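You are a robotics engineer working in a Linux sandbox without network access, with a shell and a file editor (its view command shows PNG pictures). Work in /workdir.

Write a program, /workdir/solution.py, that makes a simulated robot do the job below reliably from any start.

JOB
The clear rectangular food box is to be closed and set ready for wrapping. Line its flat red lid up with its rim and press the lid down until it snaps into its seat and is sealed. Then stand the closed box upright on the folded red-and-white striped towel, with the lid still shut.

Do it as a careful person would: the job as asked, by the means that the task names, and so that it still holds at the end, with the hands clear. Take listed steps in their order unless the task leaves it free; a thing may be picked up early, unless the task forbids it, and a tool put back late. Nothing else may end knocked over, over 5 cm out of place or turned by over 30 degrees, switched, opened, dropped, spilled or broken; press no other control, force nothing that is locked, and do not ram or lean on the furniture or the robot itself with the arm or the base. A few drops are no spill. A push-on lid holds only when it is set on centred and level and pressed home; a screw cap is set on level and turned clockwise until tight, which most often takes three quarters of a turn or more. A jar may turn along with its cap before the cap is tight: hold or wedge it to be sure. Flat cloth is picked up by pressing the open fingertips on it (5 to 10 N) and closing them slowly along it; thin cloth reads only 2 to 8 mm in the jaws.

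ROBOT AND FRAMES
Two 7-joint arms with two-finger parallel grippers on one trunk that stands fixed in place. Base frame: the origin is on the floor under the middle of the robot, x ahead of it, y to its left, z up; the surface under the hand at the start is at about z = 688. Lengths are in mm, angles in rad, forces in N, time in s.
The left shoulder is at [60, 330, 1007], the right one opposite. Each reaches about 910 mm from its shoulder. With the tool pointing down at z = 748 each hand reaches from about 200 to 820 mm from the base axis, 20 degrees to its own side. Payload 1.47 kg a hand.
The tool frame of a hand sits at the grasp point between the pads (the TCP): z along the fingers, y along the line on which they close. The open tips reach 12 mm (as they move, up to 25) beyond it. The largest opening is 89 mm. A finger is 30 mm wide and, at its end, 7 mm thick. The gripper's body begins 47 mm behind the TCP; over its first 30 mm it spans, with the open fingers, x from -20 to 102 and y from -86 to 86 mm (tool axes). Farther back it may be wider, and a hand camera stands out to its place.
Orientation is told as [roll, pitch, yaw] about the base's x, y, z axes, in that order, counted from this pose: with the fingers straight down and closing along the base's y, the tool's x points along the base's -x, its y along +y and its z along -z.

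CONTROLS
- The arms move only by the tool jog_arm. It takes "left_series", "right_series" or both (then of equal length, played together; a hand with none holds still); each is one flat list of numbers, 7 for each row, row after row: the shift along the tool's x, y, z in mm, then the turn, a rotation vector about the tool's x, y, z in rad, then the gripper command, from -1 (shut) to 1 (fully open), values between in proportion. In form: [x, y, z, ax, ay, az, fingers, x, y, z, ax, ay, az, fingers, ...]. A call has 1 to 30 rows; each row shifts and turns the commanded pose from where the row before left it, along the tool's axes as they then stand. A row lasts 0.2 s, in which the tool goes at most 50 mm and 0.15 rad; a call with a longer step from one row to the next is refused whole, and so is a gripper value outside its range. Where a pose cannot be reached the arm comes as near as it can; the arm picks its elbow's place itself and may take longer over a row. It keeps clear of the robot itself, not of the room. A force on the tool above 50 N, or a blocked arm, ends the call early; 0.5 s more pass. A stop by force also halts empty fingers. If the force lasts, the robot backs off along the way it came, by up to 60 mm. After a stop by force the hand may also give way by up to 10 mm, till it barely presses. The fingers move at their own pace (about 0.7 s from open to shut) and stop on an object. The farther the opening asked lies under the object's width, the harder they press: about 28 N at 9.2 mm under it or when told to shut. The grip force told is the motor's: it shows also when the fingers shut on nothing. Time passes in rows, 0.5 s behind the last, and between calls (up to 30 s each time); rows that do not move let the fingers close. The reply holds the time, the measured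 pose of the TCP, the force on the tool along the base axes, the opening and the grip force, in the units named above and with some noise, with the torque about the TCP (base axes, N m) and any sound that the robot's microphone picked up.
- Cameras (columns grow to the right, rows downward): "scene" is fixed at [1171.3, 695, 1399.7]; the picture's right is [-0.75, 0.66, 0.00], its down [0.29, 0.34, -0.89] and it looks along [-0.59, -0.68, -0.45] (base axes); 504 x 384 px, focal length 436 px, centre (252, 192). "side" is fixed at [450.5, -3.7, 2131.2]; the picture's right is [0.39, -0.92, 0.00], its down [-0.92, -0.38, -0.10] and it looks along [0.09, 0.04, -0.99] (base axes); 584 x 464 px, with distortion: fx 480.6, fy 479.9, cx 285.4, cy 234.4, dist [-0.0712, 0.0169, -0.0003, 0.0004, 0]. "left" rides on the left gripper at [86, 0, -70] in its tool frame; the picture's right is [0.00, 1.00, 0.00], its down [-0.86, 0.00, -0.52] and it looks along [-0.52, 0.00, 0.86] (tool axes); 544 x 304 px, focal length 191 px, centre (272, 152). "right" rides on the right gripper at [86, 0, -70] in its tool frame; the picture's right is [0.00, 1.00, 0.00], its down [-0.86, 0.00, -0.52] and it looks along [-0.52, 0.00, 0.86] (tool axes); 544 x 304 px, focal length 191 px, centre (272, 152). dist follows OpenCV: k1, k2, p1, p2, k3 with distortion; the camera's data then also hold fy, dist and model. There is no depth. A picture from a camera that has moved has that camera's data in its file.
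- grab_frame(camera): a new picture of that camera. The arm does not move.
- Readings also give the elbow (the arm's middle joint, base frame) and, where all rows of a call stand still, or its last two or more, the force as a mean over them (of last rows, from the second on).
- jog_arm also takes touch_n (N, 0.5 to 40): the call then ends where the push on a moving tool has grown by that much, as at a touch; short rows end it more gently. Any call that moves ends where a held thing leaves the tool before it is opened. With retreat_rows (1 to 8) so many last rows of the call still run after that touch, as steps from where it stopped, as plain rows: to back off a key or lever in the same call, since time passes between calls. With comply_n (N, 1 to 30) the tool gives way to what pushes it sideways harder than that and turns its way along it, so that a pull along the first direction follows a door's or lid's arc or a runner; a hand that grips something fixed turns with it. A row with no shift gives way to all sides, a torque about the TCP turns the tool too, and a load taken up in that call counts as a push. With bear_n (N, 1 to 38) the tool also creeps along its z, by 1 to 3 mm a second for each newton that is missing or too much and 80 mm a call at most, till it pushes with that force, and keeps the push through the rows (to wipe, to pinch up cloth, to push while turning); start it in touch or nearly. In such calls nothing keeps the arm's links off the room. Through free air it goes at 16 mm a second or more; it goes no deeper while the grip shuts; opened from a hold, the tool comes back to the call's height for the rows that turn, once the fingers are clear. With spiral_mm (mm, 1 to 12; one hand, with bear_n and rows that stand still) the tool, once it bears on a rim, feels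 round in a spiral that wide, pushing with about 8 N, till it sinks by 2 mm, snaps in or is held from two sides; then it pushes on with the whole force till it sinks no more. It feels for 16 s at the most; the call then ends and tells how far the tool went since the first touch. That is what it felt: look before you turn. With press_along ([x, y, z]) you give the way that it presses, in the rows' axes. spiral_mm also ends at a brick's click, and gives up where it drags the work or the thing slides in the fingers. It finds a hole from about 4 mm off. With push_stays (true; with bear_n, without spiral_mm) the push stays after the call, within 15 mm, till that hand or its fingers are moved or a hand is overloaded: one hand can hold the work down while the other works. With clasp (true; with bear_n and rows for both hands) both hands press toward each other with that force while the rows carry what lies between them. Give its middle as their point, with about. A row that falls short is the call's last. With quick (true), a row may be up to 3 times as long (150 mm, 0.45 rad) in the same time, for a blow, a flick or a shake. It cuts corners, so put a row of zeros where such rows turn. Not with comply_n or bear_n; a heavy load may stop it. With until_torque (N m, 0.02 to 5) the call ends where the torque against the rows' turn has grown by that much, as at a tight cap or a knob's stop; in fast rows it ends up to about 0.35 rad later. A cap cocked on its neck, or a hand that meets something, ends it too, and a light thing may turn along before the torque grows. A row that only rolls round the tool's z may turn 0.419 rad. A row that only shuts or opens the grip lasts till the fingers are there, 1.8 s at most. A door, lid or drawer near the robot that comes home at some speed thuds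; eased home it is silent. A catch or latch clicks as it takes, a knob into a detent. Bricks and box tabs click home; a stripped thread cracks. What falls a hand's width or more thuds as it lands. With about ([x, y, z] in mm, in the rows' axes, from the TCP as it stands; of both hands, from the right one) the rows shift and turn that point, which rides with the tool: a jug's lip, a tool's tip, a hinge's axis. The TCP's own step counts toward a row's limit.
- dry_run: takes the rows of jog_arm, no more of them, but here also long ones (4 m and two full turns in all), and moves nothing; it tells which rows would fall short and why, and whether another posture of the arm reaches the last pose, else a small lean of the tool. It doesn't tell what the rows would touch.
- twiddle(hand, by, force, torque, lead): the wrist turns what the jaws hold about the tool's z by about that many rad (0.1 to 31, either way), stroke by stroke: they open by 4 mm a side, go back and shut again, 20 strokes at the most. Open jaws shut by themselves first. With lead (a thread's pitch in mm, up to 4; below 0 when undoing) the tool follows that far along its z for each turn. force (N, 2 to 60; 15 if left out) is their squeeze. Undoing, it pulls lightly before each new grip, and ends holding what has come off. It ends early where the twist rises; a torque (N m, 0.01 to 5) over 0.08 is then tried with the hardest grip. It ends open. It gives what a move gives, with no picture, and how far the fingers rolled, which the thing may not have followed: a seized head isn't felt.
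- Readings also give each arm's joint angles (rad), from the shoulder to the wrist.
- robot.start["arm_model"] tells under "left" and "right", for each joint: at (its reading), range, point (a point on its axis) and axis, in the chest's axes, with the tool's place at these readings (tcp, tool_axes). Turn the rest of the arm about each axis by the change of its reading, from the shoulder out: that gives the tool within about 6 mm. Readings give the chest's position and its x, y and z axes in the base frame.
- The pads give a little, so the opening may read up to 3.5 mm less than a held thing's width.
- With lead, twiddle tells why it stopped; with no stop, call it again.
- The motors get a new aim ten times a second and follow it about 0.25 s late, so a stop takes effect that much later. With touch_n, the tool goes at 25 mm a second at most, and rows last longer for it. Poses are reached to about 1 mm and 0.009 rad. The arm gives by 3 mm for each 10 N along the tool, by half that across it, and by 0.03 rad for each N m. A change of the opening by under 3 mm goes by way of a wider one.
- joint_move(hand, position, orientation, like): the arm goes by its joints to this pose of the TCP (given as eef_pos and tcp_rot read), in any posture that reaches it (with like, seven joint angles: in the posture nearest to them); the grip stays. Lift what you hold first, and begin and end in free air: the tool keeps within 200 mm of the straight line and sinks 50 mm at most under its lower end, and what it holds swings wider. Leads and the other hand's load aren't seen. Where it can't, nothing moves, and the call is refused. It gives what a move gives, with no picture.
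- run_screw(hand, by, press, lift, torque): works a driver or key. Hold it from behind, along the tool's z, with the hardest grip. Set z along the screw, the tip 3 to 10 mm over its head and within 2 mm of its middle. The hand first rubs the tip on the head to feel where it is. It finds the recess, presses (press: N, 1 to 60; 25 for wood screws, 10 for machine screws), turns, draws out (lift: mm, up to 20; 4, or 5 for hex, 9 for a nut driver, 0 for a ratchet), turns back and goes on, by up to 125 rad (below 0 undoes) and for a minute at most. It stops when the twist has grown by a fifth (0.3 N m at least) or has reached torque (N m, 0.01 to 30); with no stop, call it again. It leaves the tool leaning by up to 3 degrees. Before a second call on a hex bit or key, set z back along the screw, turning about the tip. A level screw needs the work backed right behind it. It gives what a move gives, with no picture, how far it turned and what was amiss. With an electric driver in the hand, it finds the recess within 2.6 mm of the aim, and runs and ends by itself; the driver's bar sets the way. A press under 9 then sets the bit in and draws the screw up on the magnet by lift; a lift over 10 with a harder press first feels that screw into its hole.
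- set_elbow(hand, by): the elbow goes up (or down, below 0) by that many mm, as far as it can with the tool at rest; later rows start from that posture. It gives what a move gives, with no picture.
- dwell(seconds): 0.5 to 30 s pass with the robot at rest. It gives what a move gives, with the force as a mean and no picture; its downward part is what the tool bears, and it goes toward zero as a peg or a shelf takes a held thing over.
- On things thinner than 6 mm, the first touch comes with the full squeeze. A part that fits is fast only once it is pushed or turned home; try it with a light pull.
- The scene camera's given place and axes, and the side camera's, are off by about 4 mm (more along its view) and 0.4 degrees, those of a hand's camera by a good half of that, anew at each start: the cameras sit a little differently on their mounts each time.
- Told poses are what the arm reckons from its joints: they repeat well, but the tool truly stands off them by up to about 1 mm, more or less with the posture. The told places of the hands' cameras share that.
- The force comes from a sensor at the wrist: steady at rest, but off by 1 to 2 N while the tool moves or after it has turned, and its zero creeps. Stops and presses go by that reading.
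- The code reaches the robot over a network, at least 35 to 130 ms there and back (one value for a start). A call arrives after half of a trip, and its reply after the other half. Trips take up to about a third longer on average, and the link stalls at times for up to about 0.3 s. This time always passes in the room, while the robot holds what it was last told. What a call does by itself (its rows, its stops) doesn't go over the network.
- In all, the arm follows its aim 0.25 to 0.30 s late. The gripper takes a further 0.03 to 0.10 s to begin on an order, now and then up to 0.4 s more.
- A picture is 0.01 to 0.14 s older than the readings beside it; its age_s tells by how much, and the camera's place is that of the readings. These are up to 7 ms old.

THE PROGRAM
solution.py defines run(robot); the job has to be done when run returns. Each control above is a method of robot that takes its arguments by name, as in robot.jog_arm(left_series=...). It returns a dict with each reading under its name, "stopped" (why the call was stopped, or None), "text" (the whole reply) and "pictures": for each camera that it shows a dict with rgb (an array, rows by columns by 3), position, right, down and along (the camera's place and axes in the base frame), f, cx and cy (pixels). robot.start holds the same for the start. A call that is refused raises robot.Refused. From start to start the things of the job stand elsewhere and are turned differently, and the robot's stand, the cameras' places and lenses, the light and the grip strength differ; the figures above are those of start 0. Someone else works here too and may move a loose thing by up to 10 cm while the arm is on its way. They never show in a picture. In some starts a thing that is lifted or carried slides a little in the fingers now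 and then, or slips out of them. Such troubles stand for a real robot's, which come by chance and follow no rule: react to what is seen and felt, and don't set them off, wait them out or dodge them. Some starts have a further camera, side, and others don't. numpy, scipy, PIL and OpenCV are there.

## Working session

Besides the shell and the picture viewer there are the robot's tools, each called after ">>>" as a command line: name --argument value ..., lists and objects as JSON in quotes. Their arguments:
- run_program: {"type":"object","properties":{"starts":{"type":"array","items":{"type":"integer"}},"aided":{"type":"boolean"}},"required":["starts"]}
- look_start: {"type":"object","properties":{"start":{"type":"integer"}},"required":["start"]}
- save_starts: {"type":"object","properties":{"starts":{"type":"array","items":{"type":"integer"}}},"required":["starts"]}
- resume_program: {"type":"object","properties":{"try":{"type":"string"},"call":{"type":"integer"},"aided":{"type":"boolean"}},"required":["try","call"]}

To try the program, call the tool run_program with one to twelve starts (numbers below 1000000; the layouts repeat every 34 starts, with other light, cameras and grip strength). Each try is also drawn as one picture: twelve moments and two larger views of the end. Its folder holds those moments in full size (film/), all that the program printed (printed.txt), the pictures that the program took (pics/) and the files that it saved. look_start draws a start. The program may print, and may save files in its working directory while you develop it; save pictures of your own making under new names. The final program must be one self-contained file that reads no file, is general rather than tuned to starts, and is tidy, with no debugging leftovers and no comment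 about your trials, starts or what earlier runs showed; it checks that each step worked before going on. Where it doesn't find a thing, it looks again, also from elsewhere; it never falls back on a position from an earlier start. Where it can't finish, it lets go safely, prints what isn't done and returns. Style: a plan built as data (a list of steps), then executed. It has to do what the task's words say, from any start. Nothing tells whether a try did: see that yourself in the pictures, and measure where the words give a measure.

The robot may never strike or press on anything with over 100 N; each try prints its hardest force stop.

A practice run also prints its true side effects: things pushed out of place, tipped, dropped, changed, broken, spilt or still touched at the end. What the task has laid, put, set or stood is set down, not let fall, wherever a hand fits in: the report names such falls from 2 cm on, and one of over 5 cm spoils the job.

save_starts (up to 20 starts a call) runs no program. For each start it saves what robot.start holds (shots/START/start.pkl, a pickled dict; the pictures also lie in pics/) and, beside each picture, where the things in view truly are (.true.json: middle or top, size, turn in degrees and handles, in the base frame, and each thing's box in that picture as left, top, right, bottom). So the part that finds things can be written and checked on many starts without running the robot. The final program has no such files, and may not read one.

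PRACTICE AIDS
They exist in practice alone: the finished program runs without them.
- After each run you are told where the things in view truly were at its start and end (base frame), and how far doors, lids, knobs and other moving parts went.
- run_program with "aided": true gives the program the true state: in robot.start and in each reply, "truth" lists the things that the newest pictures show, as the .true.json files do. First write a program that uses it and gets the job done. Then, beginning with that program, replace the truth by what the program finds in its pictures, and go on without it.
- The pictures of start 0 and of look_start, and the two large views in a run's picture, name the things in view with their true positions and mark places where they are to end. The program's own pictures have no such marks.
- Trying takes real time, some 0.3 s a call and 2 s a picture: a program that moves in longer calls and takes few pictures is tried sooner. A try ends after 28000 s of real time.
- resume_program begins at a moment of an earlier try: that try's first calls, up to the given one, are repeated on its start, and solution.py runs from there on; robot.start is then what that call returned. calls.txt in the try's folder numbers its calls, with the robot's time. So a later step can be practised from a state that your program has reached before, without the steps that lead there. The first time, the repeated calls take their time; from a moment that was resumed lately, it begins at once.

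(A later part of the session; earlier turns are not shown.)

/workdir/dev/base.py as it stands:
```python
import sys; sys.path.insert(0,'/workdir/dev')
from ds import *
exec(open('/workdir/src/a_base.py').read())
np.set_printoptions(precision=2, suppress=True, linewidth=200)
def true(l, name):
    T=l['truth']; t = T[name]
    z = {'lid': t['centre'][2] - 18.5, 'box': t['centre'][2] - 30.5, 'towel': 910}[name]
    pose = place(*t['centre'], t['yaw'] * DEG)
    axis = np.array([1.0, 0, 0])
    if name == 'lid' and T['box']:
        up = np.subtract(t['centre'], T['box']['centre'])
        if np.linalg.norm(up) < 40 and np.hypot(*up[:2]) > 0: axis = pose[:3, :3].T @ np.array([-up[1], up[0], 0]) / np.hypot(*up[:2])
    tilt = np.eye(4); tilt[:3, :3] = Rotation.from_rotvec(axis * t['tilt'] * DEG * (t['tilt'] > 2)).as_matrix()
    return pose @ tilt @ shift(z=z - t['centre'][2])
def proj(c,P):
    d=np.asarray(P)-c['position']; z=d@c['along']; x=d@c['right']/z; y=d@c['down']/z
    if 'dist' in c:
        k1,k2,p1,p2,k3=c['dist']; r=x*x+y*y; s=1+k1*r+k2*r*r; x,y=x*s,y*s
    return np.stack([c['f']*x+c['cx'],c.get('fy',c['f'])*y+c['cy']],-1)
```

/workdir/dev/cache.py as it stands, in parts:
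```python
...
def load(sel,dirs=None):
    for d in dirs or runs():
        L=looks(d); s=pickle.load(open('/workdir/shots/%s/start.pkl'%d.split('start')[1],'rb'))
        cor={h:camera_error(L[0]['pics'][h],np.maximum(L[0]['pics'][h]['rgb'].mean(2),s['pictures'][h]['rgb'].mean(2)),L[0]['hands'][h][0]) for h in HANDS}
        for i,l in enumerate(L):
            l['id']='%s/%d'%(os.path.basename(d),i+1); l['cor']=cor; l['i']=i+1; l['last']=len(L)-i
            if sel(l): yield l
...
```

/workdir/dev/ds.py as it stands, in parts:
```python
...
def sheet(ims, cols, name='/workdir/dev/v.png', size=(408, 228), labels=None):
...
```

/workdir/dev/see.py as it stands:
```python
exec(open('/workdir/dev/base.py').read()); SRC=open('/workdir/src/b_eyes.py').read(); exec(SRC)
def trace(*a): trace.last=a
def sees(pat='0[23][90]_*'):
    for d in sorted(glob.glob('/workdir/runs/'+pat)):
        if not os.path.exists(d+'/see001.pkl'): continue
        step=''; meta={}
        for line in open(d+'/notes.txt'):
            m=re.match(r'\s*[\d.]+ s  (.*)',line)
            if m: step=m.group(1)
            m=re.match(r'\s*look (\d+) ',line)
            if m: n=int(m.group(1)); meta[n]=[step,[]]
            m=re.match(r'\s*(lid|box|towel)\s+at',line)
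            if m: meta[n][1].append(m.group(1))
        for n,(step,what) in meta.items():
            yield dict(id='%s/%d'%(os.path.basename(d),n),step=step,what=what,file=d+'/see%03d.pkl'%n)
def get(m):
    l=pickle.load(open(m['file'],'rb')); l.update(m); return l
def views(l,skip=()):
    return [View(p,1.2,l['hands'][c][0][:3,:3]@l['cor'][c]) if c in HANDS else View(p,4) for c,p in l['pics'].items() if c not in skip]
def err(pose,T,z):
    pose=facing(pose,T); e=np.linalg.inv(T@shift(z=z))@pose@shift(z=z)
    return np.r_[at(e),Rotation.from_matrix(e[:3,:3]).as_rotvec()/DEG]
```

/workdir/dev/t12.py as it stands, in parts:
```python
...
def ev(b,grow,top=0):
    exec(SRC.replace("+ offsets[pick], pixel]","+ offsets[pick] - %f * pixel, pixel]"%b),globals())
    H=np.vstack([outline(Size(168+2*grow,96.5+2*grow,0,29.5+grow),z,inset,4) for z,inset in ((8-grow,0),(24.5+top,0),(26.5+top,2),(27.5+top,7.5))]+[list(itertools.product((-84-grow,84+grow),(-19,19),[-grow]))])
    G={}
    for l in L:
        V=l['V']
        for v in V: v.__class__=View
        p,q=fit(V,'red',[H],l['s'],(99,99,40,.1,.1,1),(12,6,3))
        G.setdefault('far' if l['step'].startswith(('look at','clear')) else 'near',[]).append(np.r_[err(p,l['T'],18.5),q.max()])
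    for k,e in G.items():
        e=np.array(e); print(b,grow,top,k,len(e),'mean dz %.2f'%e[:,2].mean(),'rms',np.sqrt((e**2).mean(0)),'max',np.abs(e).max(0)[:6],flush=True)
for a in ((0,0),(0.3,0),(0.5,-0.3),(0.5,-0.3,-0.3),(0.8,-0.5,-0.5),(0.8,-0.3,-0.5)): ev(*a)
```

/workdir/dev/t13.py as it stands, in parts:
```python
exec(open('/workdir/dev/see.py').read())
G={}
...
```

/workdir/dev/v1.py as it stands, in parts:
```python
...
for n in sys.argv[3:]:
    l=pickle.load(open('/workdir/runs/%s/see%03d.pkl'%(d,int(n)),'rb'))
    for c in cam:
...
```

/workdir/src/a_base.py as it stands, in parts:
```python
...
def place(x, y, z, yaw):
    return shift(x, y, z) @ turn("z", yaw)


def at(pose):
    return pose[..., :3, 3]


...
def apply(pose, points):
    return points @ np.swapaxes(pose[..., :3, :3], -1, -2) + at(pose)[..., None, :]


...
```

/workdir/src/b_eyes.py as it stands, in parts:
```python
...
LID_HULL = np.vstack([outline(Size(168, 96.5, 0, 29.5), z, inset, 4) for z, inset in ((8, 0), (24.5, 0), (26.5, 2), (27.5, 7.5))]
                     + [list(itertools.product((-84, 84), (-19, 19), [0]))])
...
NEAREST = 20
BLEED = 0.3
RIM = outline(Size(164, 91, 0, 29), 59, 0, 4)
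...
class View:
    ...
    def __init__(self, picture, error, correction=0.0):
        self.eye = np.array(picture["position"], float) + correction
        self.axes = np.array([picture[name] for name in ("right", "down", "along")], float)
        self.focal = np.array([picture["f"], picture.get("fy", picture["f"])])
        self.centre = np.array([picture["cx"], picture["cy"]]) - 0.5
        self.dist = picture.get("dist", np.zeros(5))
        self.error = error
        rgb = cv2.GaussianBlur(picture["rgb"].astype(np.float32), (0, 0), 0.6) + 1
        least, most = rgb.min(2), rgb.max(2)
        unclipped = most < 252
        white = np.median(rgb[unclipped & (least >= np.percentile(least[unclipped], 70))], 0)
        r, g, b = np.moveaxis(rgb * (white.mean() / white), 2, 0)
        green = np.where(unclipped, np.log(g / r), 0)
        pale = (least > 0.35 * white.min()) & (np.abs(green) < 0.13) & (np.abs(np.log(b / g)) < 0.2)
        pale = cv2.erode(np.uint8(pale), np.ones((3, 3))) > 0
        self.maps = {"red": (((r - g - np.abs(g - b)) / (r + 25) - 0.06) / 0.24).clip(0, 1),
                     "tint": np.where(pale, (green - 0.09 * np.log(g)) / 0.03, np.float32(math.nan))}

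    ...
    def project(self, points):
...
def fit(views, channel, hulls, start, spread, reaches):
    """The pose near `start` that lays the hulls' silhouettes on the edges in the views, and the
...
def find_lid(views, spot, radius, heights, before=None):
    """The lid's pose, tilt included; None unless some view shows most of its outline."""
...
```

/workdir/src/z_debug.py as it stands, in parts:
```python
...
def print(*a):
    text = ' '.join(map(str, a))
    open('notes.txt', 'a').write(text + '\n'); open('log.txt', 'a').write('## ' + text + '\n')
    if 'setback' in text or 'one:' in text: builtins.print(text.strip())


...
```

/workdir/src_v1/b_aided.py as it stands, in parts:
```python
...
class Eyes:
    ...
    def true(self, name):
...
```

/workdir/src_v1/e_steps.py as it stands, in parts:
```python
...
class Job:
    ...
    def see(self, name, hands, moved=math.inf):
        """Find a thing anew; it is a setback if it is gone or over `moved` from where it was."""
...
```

```bash
cd /workdir; for s in 4 5 6; do echo "== $s"; grep -A70 "injected" runs/031_start$s/notes.txt | grep -v "towel at\|^ *look [0-9]" | cut -c1-150 | head -42; done
```

```text
== 4
setback injected: drop at 65
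          setback: the box is not in the jaws
 162.2 s  find the lid, the box and the towel
            lid   at [365.6 691.4 961.8] yaw 91.4 tilt 14.2 q [1.   0.   0.95 0.97]  ERR [-1.1  3.3 -4.2] yaw 0.4 (tilt 14.0)
 166.5 s  look at the lid from close by
            lid   at [366.5 687.8 965.1] yaw 91.3 tilt 14.1 q [0.86]  ERR [-0.5 -0.2 -1. ] yaw 0.3 (tilt 14.0)
 171.9 s  draw the closed box to where it can be gripped
            lid   at [366.5 688.3 966.1] yaw 91.6 tilt 14.5 q [0.85]  ERR [-0.7  0.5 -0. ] yaw 0.6 (tilt 14.0)
            lid   at [333.4 412.9 951. ] yaw 108.3 tilt 1.5 q [0.95]  ERR [-0.8  0.3  0.5] yaw 0.3 (tilt 0.0)
 191.6 s  pick up the closed box
            lid   at [333.2 412.2 950.2] yaw 108.1 tilt 1.5 q [0.88]  ERR [-0.7 -0.3 -0.3] yaw 0.1 (tilt 0.0)
            lid   at [333.7 413.2 948.9] yaw 107.9 tilt 1.0 q [0.91]  ERR [-0.5  0.4 -1.6] yaw -0.1 (tilt 0.0)
            lid   at [333.6 412.4 950.1] yaw 107.9 tilt 0.9 q [0.95]  ERR [-0.6 -0.4 -0.4] yaw -0.1 (tilt 0.0)
            lid   at [333.7 412.7 950.1] yaw 107.8 tilt 0.8 q [0.95]  ERR [-0.5 -0.1 -0.4] yaw -0.2 (tilt 0.0)
 212.2 s  stand the box on the towel
            lid   at [333.6 412.8 980.5] yaw 108.2 tilt 0.9 q [0.96]  ERR [-0.6  0.  -1. ] yaw 0.2 (tilt 0.0)
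            lid   at [335.5 347.  968.1] yaw 99.6 tilt 4.8 q [0.49]  ERR [3.3 0.6 2.6] yaw -7.4 (tilt 13.0)
          setback: the lid is not to be seen
            lid   at [332.5 347.4 949.8] yaw 106.9 tilt 1.1 q [0.94]  ERR [-0.7  0.6 -0.7] yaw -0.1 (tilt 0.0)
 230.8 s  find the lid, the box and the towel
            lid   at [330.9 346.7 950.5] yaw 107.6 tilt 3.2 q [1.   0.   0.57 0.8 ]  ERR [-1.1 -0.1 -0. ] yaw 0.6 (tilt 0.0)
 232.6 s  look at the lid from close by
            lid   at [330.7 346.6 950. ] yaw 106.8 tilt 5.5 q [0.95]  ERR [-0.6 -0.9 -0.6] yaw -0.2 (tilt 0.0)
 235.4 s  draw the closed box to where it can be gripped
            lid   at [331.7 346.7 950. ] yaw 106.8 tilt 1.5 q [0.95]  ERR [-0.9 -0.1 -0.5] yaw -0.2 (tilt 0.0)
            lid   at [329.6 340.5 950.1] yaw 106.7 tilt 1.7 q [0.93]  ERR [-0.9 -0.3 -0.4] yaw -0.3 (tilt 0.0)
 245.2 s  pick up the closed box
            lid   at [330.2 340.8 949.8] yaw 107.1 tilt 1.4 q [1.]  ERR [-0.9  0.2 -0.7] yaw 0.1 (tilt 0.0)
            lid   at [330.3 341.5 949.5] yaw 106.5 tilt 0.8 q [0.93]  ERR [-0.8  0.7 -1. ] yaw -0.5 (tilt 0.0)
            lid   at [330.1 340.8 949.8] yaw 106.5 tilt 0.8 q [0.94]  ERR [-1.1 -0.  -0.7] yaw -0.5 (tilt 0.0)
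            lid   at [329.9 341.2 950.2] yaw 106.6 tilt 0.9 q [0.95]  ERR [-0.3  0.4 -0.3] yaw -0.4 (tilt 0.0)
 265.3 s  stand the box on the towel
            lid   at [330.6 340.6 979.6] yaw 106.6 tilt 0.9 q [0.98]  ERR [-0.7 -0.2 -0.9] yaw -0.4 (tilt 0.0)
            lid   at [330.3 316.4 982.6] yaw 106.8 tilt 0.9 q [0.96]  ERR [-1.   0.6 -0.9] yaw -0.2 (tilt 0.0)
            lid   at [347.2 455.7 981.4] yaw 106.5 tilt 3.0 q [0.93]  ERR [-0.1 -0.3 -1.1] yaw -0.5 (tilt 2.0)
== 5
setback injected: drop at 65
            lid   at [739.1 154.8 973.5] yaw 98.0 tilt 4.3 q [0.94]  ERR [-0.9 -0.2 -0. ] yaw -0.0 (tilt 5.0)
          setback: the box has slipped too far in the jaws
            lid   at [739.8 154.  972.5] yaw 97.9 tilt 3.7 q [0.91]  ERR [-0.6 -2.  -0. ] yaw -0.1 (tilt 4.0)
 149.8 s  find the lid, the box and the towel
            lid   at [741.6 154.7 971.4] yaw 97.9 tilt 4.6 q [0.97 1.   0.9  0.76]  ERR [ 1.4 -1.1 -1.1] yaw -0.1 (tilt 4.0)
 151.6 s  look at the lid from close by
            lid   at [740.  154.5 972.6] yaw 97.7 tilt 4.4 q [0.84]  ERR [-0.  -1.5  0. ] yaw -0.3 (tilt 4.0)
 157.6 s  pick up the closed box
            lid   at [740.4 154.3 973.3] yaw 97.1 tilt 2.2 q [0.91]  ERR [-0.2 -2.1  0.8] yaw -0.9 (tilt 4.0)
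            lid   at [739.7 154.8 972.7] yaw 97.8 tilt 3.3 q [0.96]  ERR [-0.7 -1.3  0.1] yaw -0.2 (tilt 4.0)
            lid   at [739.3 156.1 972.3] yaw 97.7 tilt 3.4 q [0.98]  ERR [-1.3  0.1 -0.2] yaw -0.3 (tilt 4.0)
            lid   at [737.9 154.1 972.1] yaw 99.0 tilt 3.4 q [0.94]  ERR [-0.6  1.1 -0.5] yaw 0.0 (tilt 4.0)
 179.4 s  stand the box on the towel
            lid   at [737.  153.7 984.3] yaw 98.9 tilt 3.0 q [0.95]  ERR [-0.5  0.6 -0.2] yaw -0.1 (tilt 4.0)
            lid   at [737.9 153.2 985.5] yaw 99.5 tilt 3.4 q [0.96]  ERR [-0.6  1.2 -0.1] yaw -0.5 (tilt 4.0)
            lid   at [726.5 120.6 985.9] yaw 98.8 tilt 3.3 q [0.95]  ERR [-1.1  0.6  0.4] yaw -0.2 (tilt 4.0)
            lid   at [716.2  89.5 985.3] yaw 98.9 tilt 3.4 q [0.92]  ERR [-0.3  1.4 -0.3] yaw -0.1 (tilt 4.0)
            lid   at [716.7  87.9 972.9] yaw 98.8 tilt 3.5 q [0.86]  ERR [-0.6 -0.2  0.3] yaw -0.2 (tilt 4.0)
 195.5 s  clear the hands and check the result
            lid   at [716.9  87.5 971.4] yaw 98.8 tilt 4.1 q [0.84]  ERR [-0.3 -0.4 -1.1] yaw -0.2 (tilt 4.0)
Done: the closed box stands on the towel.
== 6
setback injected: drop at 95
            lid   at [791.3 270.3 967.9] yaw 105.6 tilt 1.9 q [0.87]  ERR [ 0.5 -0.2 -1.7] yaw -0.4 (tilt 2.0)
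            lid   at [766.2 180.6 979.6] yaw 118.1 tilt 5.9 q [0.91]  ERR [ 0.1  0.9 -1. ] yaw 0.1 (tilt 6.0)
            lid   at [767.5 178.6 968.2] yaw 119.0 tilt 1.0 q [0.84]  ERR [ 0.6  0.3 -0.3] yaw -0.0 (tilt 0.0)
 150.7 s  clear the hands and check the result
            lid   at [766.6 178.6 966.2] yaw -61.1 tilt 0.4 q [0.84]  ERR [-0.3  0.6 -2.3] yaw -0.1 (tilt 0.0)
Done: the closed box stands on the towel.
```

View /workdir/runs/031_start4/film.png

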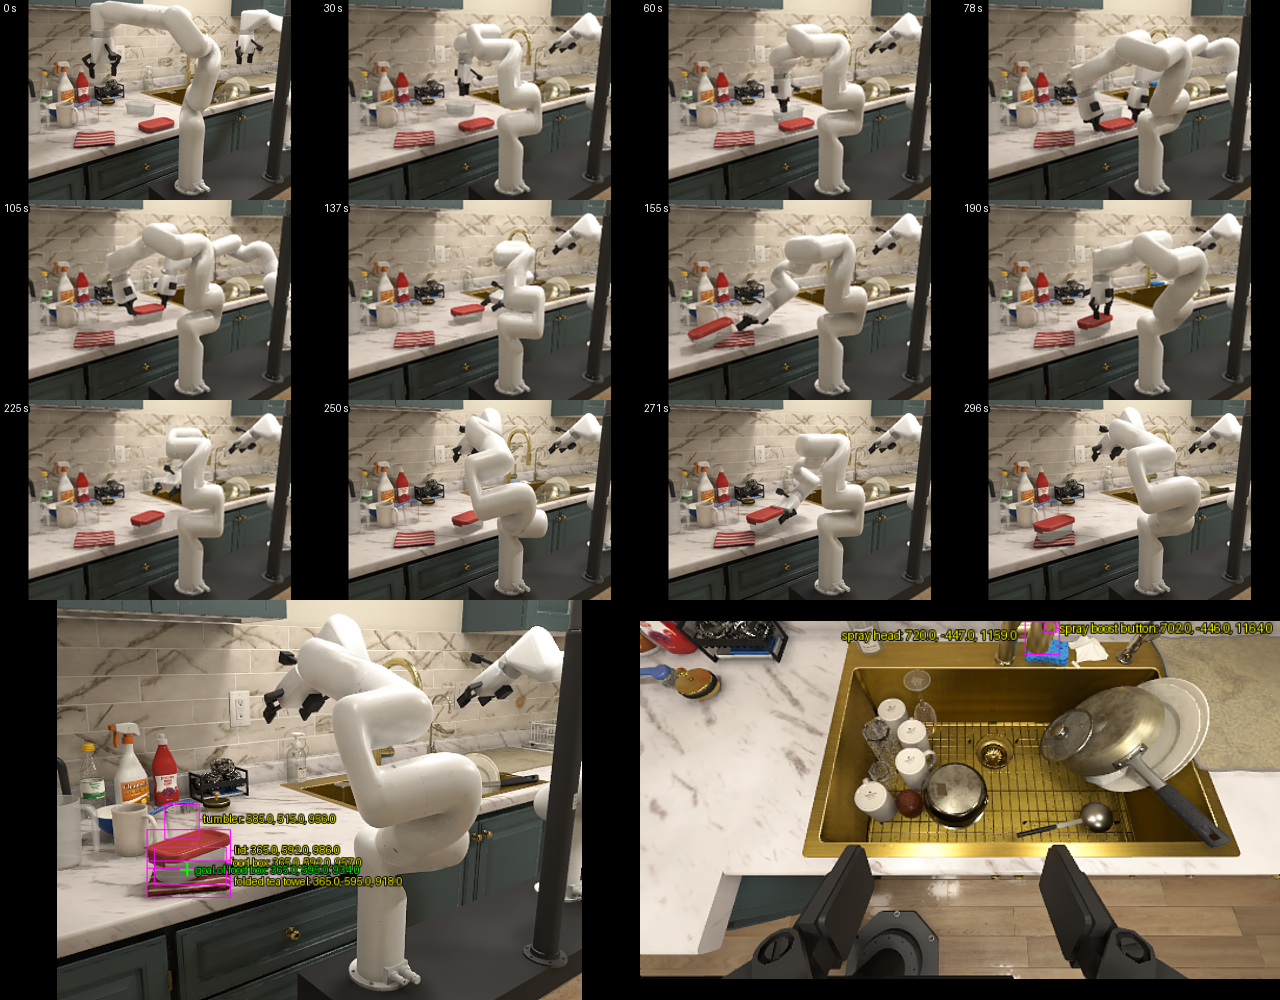

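```bash
cd /workdir; grep -B6 -A28 "injected" runs/031_start5/log.txt | grep -v "grab\|^##  *towel" | cut -c1-200; grep -h "| heard" runs/03*/log.txt | sort | uniq -c; tail -12 runs/031_start5/log.txt | cut -c1-200; cd dev; ls ../runs/031_start5/see* | tail -1
```

```text
87 t=132.1 jog_arm stand_box>move {'left_series': 4}
      left  p [616.1, 64.3, 966.1] r [0.1, 66.6, 109.6] F [-0.4, 0.0, -1.0] T [0.06, 0.0, 0.05] w 78.5 g 28 q [0.24, 0.28, -0.03, 2.02, 1.6, 0.91, -2.19]
      truth [('food b', [635.0, 10.0, 971.0], 109.0, 1), ('lid', [636.0, 10.0, 1000.0], -71.0, 1)]
88 t=134.0 jog_arm stand_box>_drop>move {'left_series': 6}
      left  p [732.5, 174.8, 965.7] r [0.1, 66.9, 109.7] F [0.1, -0.3, -0.8] T [0.1, 0.05, 0.0] w 78.5 g 28 q [0.05, 0.61, -0.12, 1.55, 1.43, 1.16, -2.05]
      truth [('food b', [751.0, 121.0, 971.0], 109.0, 0), ('lid', [752.0, 121.0, 1000.0], -71.0, 0)]
## setback injected: drop at 65
89 t=135.2 jog_arm stand_box>_drop>fingers {'left_series': 2}
      left  p [732.4, 175.6, 965.0] r [0.1, 66.8, 109.8] F [-0.1, 0.2, -0.4] T [0.01, -0.01, 0.01] w 88.7 g 0 q [0.05, 0.61, -0.13, 1.55, 1.43, 1.16, -2.05]
      truth [('food b', [750.0, 125.0, 960.0], 110.0, 2), ('lid', [751.0, 123.0, 989.0], -70.0, 2)]
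90 t=136.3 jog_arm stand_box>_drop>move {'left_series': 2}
      left  p [719.0, 233.9, 965.4] r [0.0, 66.8, 109.7] F [-0.1, -0.2, -0.4] T [0.04, -0.01, 0.01] w 88.7 g 0 q [-0.04, 0.58, -0.15, 1.58, 1.39, 1.25, -2.09]
      truth [('food b', [739.0, 171.0, 958.0], 107.0, 1), ('lid', [740.0, 171.0, 987.0], -73.0, 1)]
91 t=138.1 jog_arm stand_box>_drop>fingers {'left_series': 2}
      left  p [719.0, 233.9, 965.8] r [0.2, 67.0, 109.9] F [-0.6, 0.3, 0.5] T [-0.13, 0.05, -0.04] w 69.2 g 28 q [-0.04, 0.58, -0.15, 1.58, 1.39, 1.26, -2.09]
      truth [('food b', [740.0, 156.0, 957.0], 97.0, 0), ('lid', [740.0, 156.0, 992.0], -82.0, 5)]
      | heard: pop
      | stopped in row 2 (left hand): the held thing left the tool; the commanded pose is now the measured one
##           look 24 ('left',) t 138.1 [69.2, 0.0] 
##             lid   at [739.1 154.8 973.5] yaw 98.0 tilt 4.3 q [0.94]  ERR [-0.9 -0.2 -0. ] yaw -0.0 (tilt 5.0)
##           setback: the box has slipped too far in the jaws
93 t=140.1 jog_arm let_go>lower_box>feel {'left_series': 20, 'touch_n': 8}
      left  p [719.4, 234.6, 964.7] r [0.3, 67.1, 109.8] F [0.3, 0.3, 0.8] T [-0.11, 0.02, 0.0] w 68.4 g 28 q [-0.05, 0.59, -0.15, 1.58, 1.39, 1.26, -2.09]
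      truth [('food b', [741.0, 156.0, 957.0], 97.0, 0), ('lid', [741.0, 156.0, 991.0], -82.0, 5)]
      | stopped in row 6 (left hand): the force on the tool changed by as much as was asked; the commanded pose now lies on the row's line, as far along as the tool got
94 t=141.4 jog_arm let_go>lower_box>fingers {'left_series': 2}
      left  p [719.4, 234.6, 964.8] r [0.1, 66.6, 109.5] F [0.4, -0.2, -0.2] T [-0.01, 0.02, -0.05] w 88.7 g 0 q [-0.04, 0.59, -0.15, 1.58, 1.38, 1.26, -2.09]
      truth [('food b', [740.0, 156.0, 957.0], 97.0, 0), ('lid', [741.0, 157.0, 991.0], -82.0, 4)]
95 t=143.4 jog_arm let_go>lower_box>move {'left_series': 7}
      left  p [702.5, 281.3, 966.4] r [0.1, 66.7, 109.7] F [0.0, -0.5, 0.0] T [0.04, 0.01, 0.01] w 88.7 g 0 q [-0.12, 0.56, -0.18, 1.61, 1.35, 1.34, -2.12]
      truth [('food b', [740.0, 156.0, 957.0], 97.0, 0), ('lid', [741.0, 157.0, 991.0], -82.0, 4)]
96 t=144.7 jog_arm let_go>lower_box>move {'left_series': 3}
      left  p [700.8, 290.1, 1010.2] r [0.1, 66.6, 109.7] F [0.0, -0.3, -0.2] T [-0.01, -0.01, 0.02] w 88.7 g 0 q [-0.13, 0.51, -0.18, 1.58, 1.31, 1.38, -2.04]
      truth [('food b', [740.0, 156.0, 957.0], 97.0, 0), ('lid', [741.0, 157.0, 991.0], -82.0, 4)]
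      5       | heard: pop
     20       | heard: snap
158 grab right
159 grab scene
160 grab side
##           look 44 ('left', 'right', 'scene', 'side') t 203.8 [88.7, 88.7] 
##             towel at [716.   88.  909.1] yaw 49.1 tilt 0.0 q [1.57 1.57]  ERR [ 3.  -1.  -0.4] yaw -2.9 (tilt 0.0)
161 t=206.6 jog_arm let_go>park>rise>move {'left_series': 1}
      left  p [660.6, 108.4, 1088.4] r [-0.2, 19.2, 159.7] F [-0.2, 0.2, -0.2] T [-0.09, -0.01, -0.05] w 88.7 g 0 q [0.17, 0.31, 0.23, 1.42, -0.09, 1.09, 0.05]
      truth [('food b', [718.0, 89.0, 957.0], 98.0, 0), ('lid', [718.0, 89.0, 991.0], -81.0, 4)]
162 t=209.8 jog_arm let_go>park>travel>move {'left_series': 12}
      left  p [389.6, 330.3, 1237.2] r [0.4, 49.9, -179.9] F [-0.5, -0.6, 0.1] T [0.01, -0.01, 0.04] w 88.7 g 0 q [0.04, -1.06, -0.02, 2.44, -0.04, 0.89, 0.03]
      truth [('food b', [718.0, 89.0, 957.0], 98.0, 0)]
## Done: the closed box stands on the towel.
../runs/031_start5/see044.pkl
```

View /workdir/runs/031_start5/film.png

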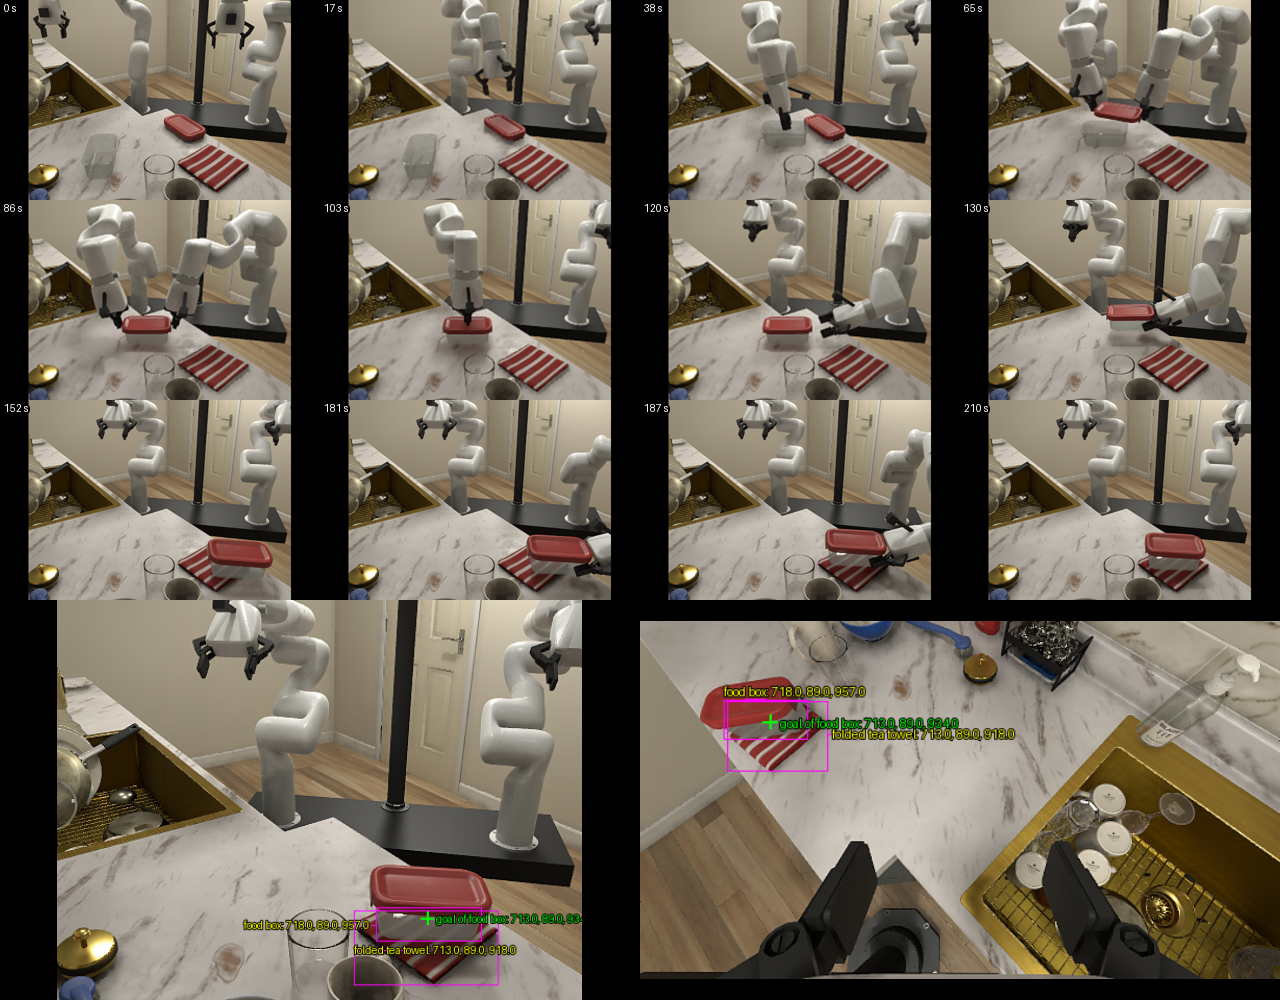

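```bash
cd /workdir; grep -c "heard: pop" runs/*/log.txt | grep -v ":0"; for f in $(grep -l "heard: pop" runs/*/log.txt); do echo "== $f"; grep -B3 -A1 "heard: pop" $f | cut -c1-190; done; grep -h "| heard" runs/*/log.txt | sort | uniq -c
```

```text
runs/031_start1/log.txt:1
runs/031_start11/log.txt:1
runs/031_start5/log.txt:1
runs/031_start6/log.txt:1
runs/031_start9/log.txt:1
== runs/031_start1/log.txt
105 t=178.6 jog_arm stand_box>_drop>fingers {'left_series': 2}
      left  p [736.9, 259.7, 963.5] r [0.1, 66.7, 108.6] F [-0.2, 0.2, 0.3] T [0.06, 0.01, 0.02] w 49.7 g 28 q [-0.08, 0.68, -0.18, 1.44, 1.36, 1.33, -2.06]
      truth [('food b', [763.0, 166.0, 957.0], -75.0, 0), ('lid', [763.0, 166.0, 986.0], -75.0, 0)]
      | heard: pop
##           setback: the box is not in the jaws
== runs/031_start11/log.txt
89 t=131.6 jog_arm stand_box>_drop>fingers {'left_series': 2}
      left  p [363.9, 552.4, 965.9] r [-0.7, 67.0, -94.3] F [-0.4, 0.1, 0.1] T [-0.02, -0.03, -0.04] w 79.9 g 26 q [0.41, -0.42, -0.45, 2.74, -1.45, 1.37, 2.32]
      truth [('food b', [368.0, 619.0, 959.0], 86.0, 2), ('lid', [368.0, 620.0, 988.0], -94.0, 2)]
      | heard: pop
90 grab left
== runs/031_start5/log.txt
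91 t=138.1 jog_arm stand_box>_drop>fingers {'left_series': 2}
      left  p [719.0, 233.9, 965.8] r [0.2, 67.0, 109.9] F [-0.6, 0.3, 0.5] T [-0.13, 0.05, -0.04] w 69.2 g 28 q [-0.04, 0.58, -0.15, 1.58, 1.39, 1.26, -2.09]
      truth [('food b', [740.0, 156.0, 957.0], 97.0, 0), ('lid', [740.0, 156.0, 992.0], -82.0, 5)]
      | heard: pop
      | stopped in row 2 (left hand): the held thing left the tool; the commanded pose is now the measured one
== runs/031_start6/log.txt
90 t=138.0 jog_arm stand_box>_drop>fingers {'left_series': 2}
      left  p [772.4, 334.2, 966.5] r [0.3, 67.2, 109.0] F [0.3, 0.2, 0.0] T [0.0, -0.02, 0.01] w 80.1 g 27 q [-0.24, 0.89, -0.14, 1.09, 1.3, 1.46, -1.96]
      truth [('food b', [791.0, 271.0, 959.0], 105.0, 2), ('lid', [791.0, 270.0, 988.0], -74.0, 2)]
      | heard: pop
91 grab left
== runs/031_start9/log.txt
134 t=208.5 jog_arm stand_box>_drop>fingers {'left_series': 2}
      left  p [743.4, 276.7, 968.4] r [-0.5, 67.4, 110.7] F [-0.1, -0.1, 0.0] T [0.0, -0.01, 0.03] w 80.1 g 26 q [-0.08, 0.68, -0.21, 1.44, 1.4, 1.33, -2.06]
      truth [('food b', [766.0, 213.0, 959.0], 110.0, 2), ('lid', [767.0, 212.0, 988.0], -70.0, 2)]
      | heard: pop
135 grab left
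      5       | heard: pop
     46       | heard: snap
      1       | heard: thud
```

```bash
cd /workdir/dev; grep -B1 "tilt 5.5\|tilt 4.8 q" ../runs/031_start4/notes.txt; cat > v2.py <<'EOF'
exec(open('/workdir/dev/see.py').read())
ims=[];lab=[]
for a in sys.argv[1:]:
    d,n=a.split('/'); l=pickle.load(open('/workdir/runs/%s/see%03d.pkl'%(d,int(n)),'rb')); T=true(l,'lid'); V=views(l)
    p=find_lid(V,at(l['job']['lid']),140,(910,959),l['job']['lid']); p=trace.last[1]; print(a,err(p,T,18.5),trace.last[2],l['truth']['lid'])
    for v,(c,pic) in zip(V,l['pics'].items()):
        px=v.project(apply(T,LID_HULL)); x0,y0=(px.min(0)-20).clip(0).astype(int); x1,y1=(px.max(0)+20).astype(int)
        for im in (pic['rgb'],np.uint8(v.maps['red']*255)[...,None].repeat(3,2)):
            k=3; im=cv2.resize(im[y0:y1,x0:x1],None,fx=k,fy=k,interpolation=cv2.INTER_NEAREST)
            for P,col in ((T,(0,255,0)),(p,(0,128,255))):
                cv2.polylines(im,[cv2.convexHull(((v.project(apply(P,LID_HULL))-[x0,y0]+.5)*k).round().astype(np.int32))],True,col,1)
            ims.append(im); lab.append(a+c)
sheet(ims,2,size=(640,440),labels=lab)
EOF
python v2.py 031_start4/37 029_start3/22
```

```text
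          look 39 ('left',) t 216.0 [79.2, 88.8] 
            lid   at [335.5 347.  968.1] yaw 99.6 tilt 4.8 q [0.49]  ERR [3.3 0.6 2.6] yaw -7.4 (tilt 13.0)
--
          look 43 ('left',) t 235.4 [88.8, 88.8] 
            lid   at [330.7 346.6 950. ] yaw 106.8 tilt 5.5 q [0.95]  ERR [-0.6 -0.9 -0.6] yaw -0.2 (tilt 0.0)
031_start4/37 [-0.26 -0.43 -1.12  0.07 -0.92 -0.06] [0.95] {'name': 'lid', 'centre': [334.0, 413.0, 1000.0], 'size': [170.0, 98.0, 17.0], 'yaw': -72.0, 'tilt': 0, 'foot_top_z': [991.0, 1008.0]}
029_start3/22 [-1.68 -0.51  0.72 -2.72 -2.11 -0.18] [1.] {'name': 'lid', 'centre': [329.0, 351.0, 928.0], 'size': [170.0, 98.0, 17.0], 'yaw': -92.0, 'tilt': 0, 'foot_top_z': [920.0, 937.0]}
```

```bash
cd /workdir/dev; python v2.py 031_start4/43 031_start4/39
```

```text
031_start4/43 [ 0.71 -0.83 -0.61 -4.5   3.16 -0.09] [0.95] {'name': 'lid', 'centre': [333.0, 347.0, 969.0], 'size': [170.0, 98.0, 17.0], 'yaw': -73.0, 'tilt': 0, 'foot_top_z': [961.0, 978.0]}
031_start4/39 [ 1.06  3.39  2.03 -2.24  8.33 -7.43] [0.48] {'name': 'lid', 'centre': [332.0, 348.0, 984.0], 'size': [170.0, 98.0, 17.0], 'yaw': -73.0, 'tilt': 13, 'foot_top_z': [957.0, 1011.0]}
```

View /workdir/dev/v.png

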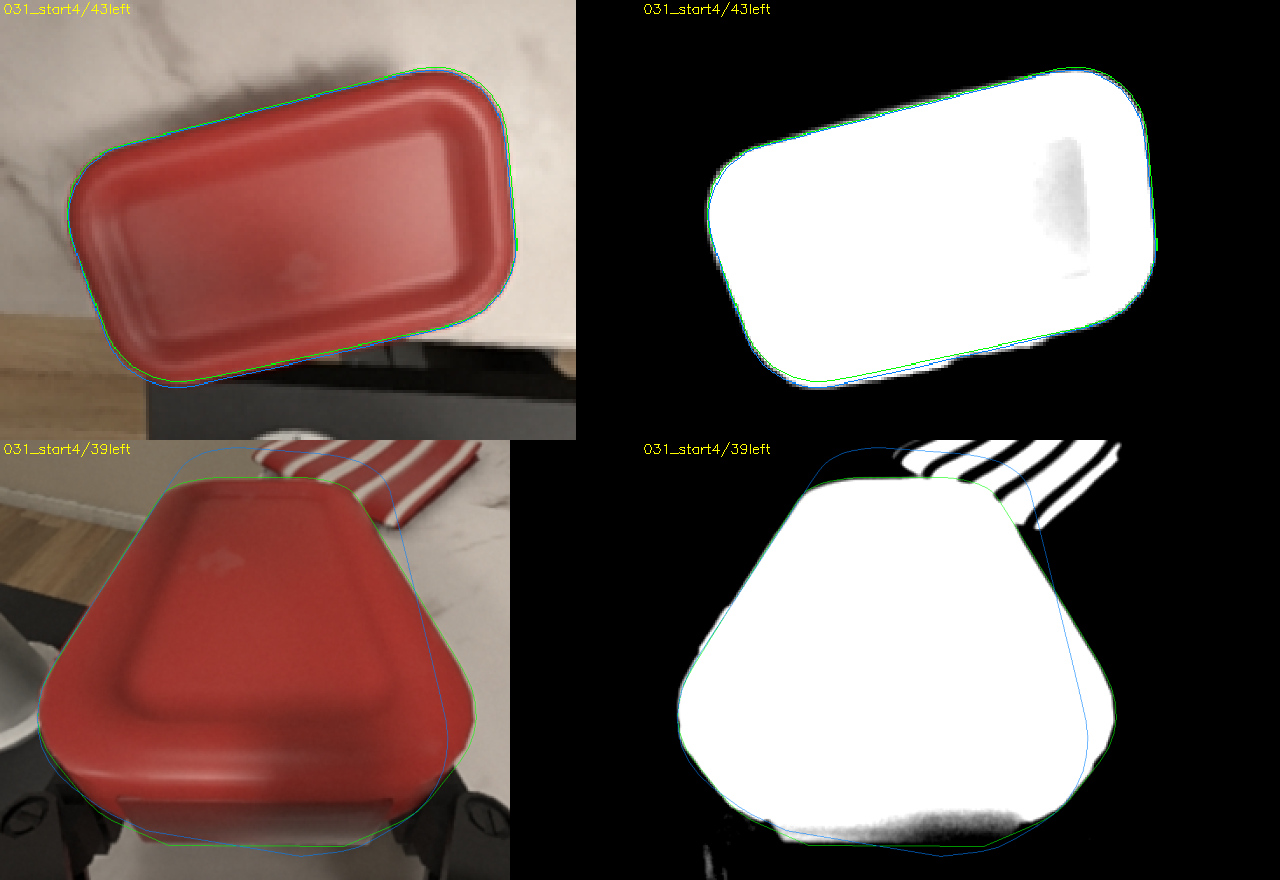

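```bash
cd /workdir/dev; cat > t14.py <<'EOF'
exec(open('/workdir/dev/see.py').read())
M=[m for m in sees('0[23][901]_*') if 'lid' in m['what'] and not m['step'].startswith('find')]
rng=np.random.default_rng(0)
L=[get(m) for i,m in enumerate(M) if m['step'].startswith(('look at','clear')) or i%4==0]
L=[l for l in L if l['truth']['lid']['tilt']<3]
for l in L: l['T']=true(l,'lid'); l['s']=l['T']@place(*rng.uniform(-2,2,3),0.01)
OLD='(((r - g - np.abs(g - b)) / (r + 25) - 0.06) / 0.24).clip(0, 1)'
def ev(expr,bleed):
    exec(SRC.replace(OLD,expr).replace('BLEED = 0.3','BLEED = %f'%bleed),globals())
    G={}
    for l in L:
        p,q=fit(views(l),'red',[LID_HULL],l['s'],(99,99,40,.1,.1,1),(12,6,3))
        G.setdefault('far' if l['step'].startswith(('look at','clear')) else 'near',[]).append(np.r_[err(p,l['T'],18.5),q.max()])
    print(expr,bleed)
    for k,e in G.items():
        e=np.array(e); print('    ',k,len(e),'mean dz %.2f'%e[:,2].mean(),'rms',np.sqrt((e**2).mean(0)),'max',np.abs(e).max(0)[:6],'minq',e[:,6].min(),flush=True)
C='(r - g - np.abs(g - b))'
V=[(OLD,.3),
 ('((%s / (r + 100) - 0.04) / 0.2).clip(0, 1)'%C,.3),
 ('((%s / (cv2.dilate(r, np.ones((5, 5))) + 25) - 0.04) / 0.24).clip(0, 1)'%C,.3),
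 ('np.minimum(%s, (r - g) / (0.8 * cv2.dilate(r - g, np.ones((5, 5))).clip(5))).clip(0)'%OLD,.1),
 ('np.minimum(%s, (r - g) / (0.6 * cv2.dilate(r - g, np.ones((5, 5))).clip(5)) - 0.2).clip(0)'%OLD,.1),
 ('np.minimum(%s, (r - g) / (0.7 * cv2.dilate(r - g, np.ones((7, 7))).clip(5))).clip(0)'%OLD,.2)]
for a in V[int(sys.argv[1])::2]: ev(*a)
EOF
python t14.py 0 > o1.txt & python t14.py 1 > o2.txt; wait; cat o1.txt o2.txt
```

```text
(((r - g - np.abs(g - b)) / (r + 25) - 0.06) / 0.24).clip(0, 1) 0.3
     far 54 mean dz 0.16 rms [0.79 0.66 1.15 0.92 0.9  0.32 0.93] max [2.66 1.48 4.06 3.14 2.48 0.68] minq 0.66
     near 91 mean dz -0.22 rms [0.81 0.74 0.93 0.71 0.65 0.37 0.95] max [2.47 2.07 3.64 4.   2.68 1.12] minq 0.81
(((r - g - np.abs(g - b)) / (cv2.dilate(r, np.ones((5, 5))) + 25) - 0.04) / 0.24).clip(0, 1) 0.3
     far 54 mean dz 0.17 rms [0.89 0.68 1.19 0.93 1.01 0.31 0.93] max [2.81 1.57 4.37 2.71 3.69 0.78] minq 0.67
     near 91 mean dz -0.28 rms [0.81 0.77 0.95 0.58 0.66 0.36 0.95] max [2.61 2.24 3.42 3.21 2.68 1.25] minq 0.8
np.minimum((((r - g - np.abs(g - b)) / (r + 25) - 0.06) / 0.24).clip(0, 1), (r - g) / (0.6 * cv2.dilate(r - g, np.ones((5, 5))).clip(5)) - 0.2).clip(0) 0.1
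     far 54 mean dz 0.31 rms [0.75 0.65 1.17 0.86 0.71 0.32 0.94] max [2.71 1.75 3.86 3.04 2.24 0.85] minq 0.69
     near 91 mean dz -0.13 rms [0.79 0.69 0.91 0.47 0.54 0.35 0.95] max [2.44 2.12 3.47 1.84 2.44 0.9 ] minq 0.79
(((r - g - np.abs(g - b)) / (r + 100) - 0.04) / 0.2).clip(0, 1) 0.3
     far 54 mean dz -0.37 rms [0.89 0.66 1.22 0.72 1.1  0.32 0.94] max [3.06 1.61 4.34 3.26 3.22 0.78] minq 0.67
     near 91 mean dz -0.46 rms [0.95 0.86 0.95 0.67 0.61 0.35 0.95] max [3.78 2.25 2.32 2.99 2.36 1.02] minq 0.78
np.minimum((((r - g - np.abs(g - b)) / (r + 25) - 0.06) / 0.24).clip(0, 1), (r - g) / (0.8 * cv2.dilate(r - g, np.ones((5, 5))).clip(5))).clip(0) 0.1
     far 54 mean dz 0.22 rms [0.77 0.64 1.16 0.85 0.7  0.33 0.94] max [2.78 1.68 4.01 3.23 2.39 0.79] minq 0.7
     near 91 mean dz -0.17 rms [0.79 0.7  0.93 0.47 0.55 0.34 0.95] max [2.45 2.14 3.53 1.67 2.41 0.87] minq 0.78
np.minimum((((r - g - np.abs(g - b)) / (r + 25) - 0.06) / 0.24).clip(0, 1), (r - g) / (0.7 * cv2.dilate(r - g, np.ones((7, 7))).clip(5))).clip(0) 0.2
     far 54 mean dz 0.29 rms [0.74 0.66 1.22 0.83 0.75 0.33 0.94] max [2.43 1.78 3.93 2.86 2.62 0.78] minq 0.67
     near 91 mean dz -0.31 rms [0.79 0.73 0.96 0.52 0.53 0.34 0.95] max [2.57 2.22 2.43 2.08 2.46 0.86] minq 0.8
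```

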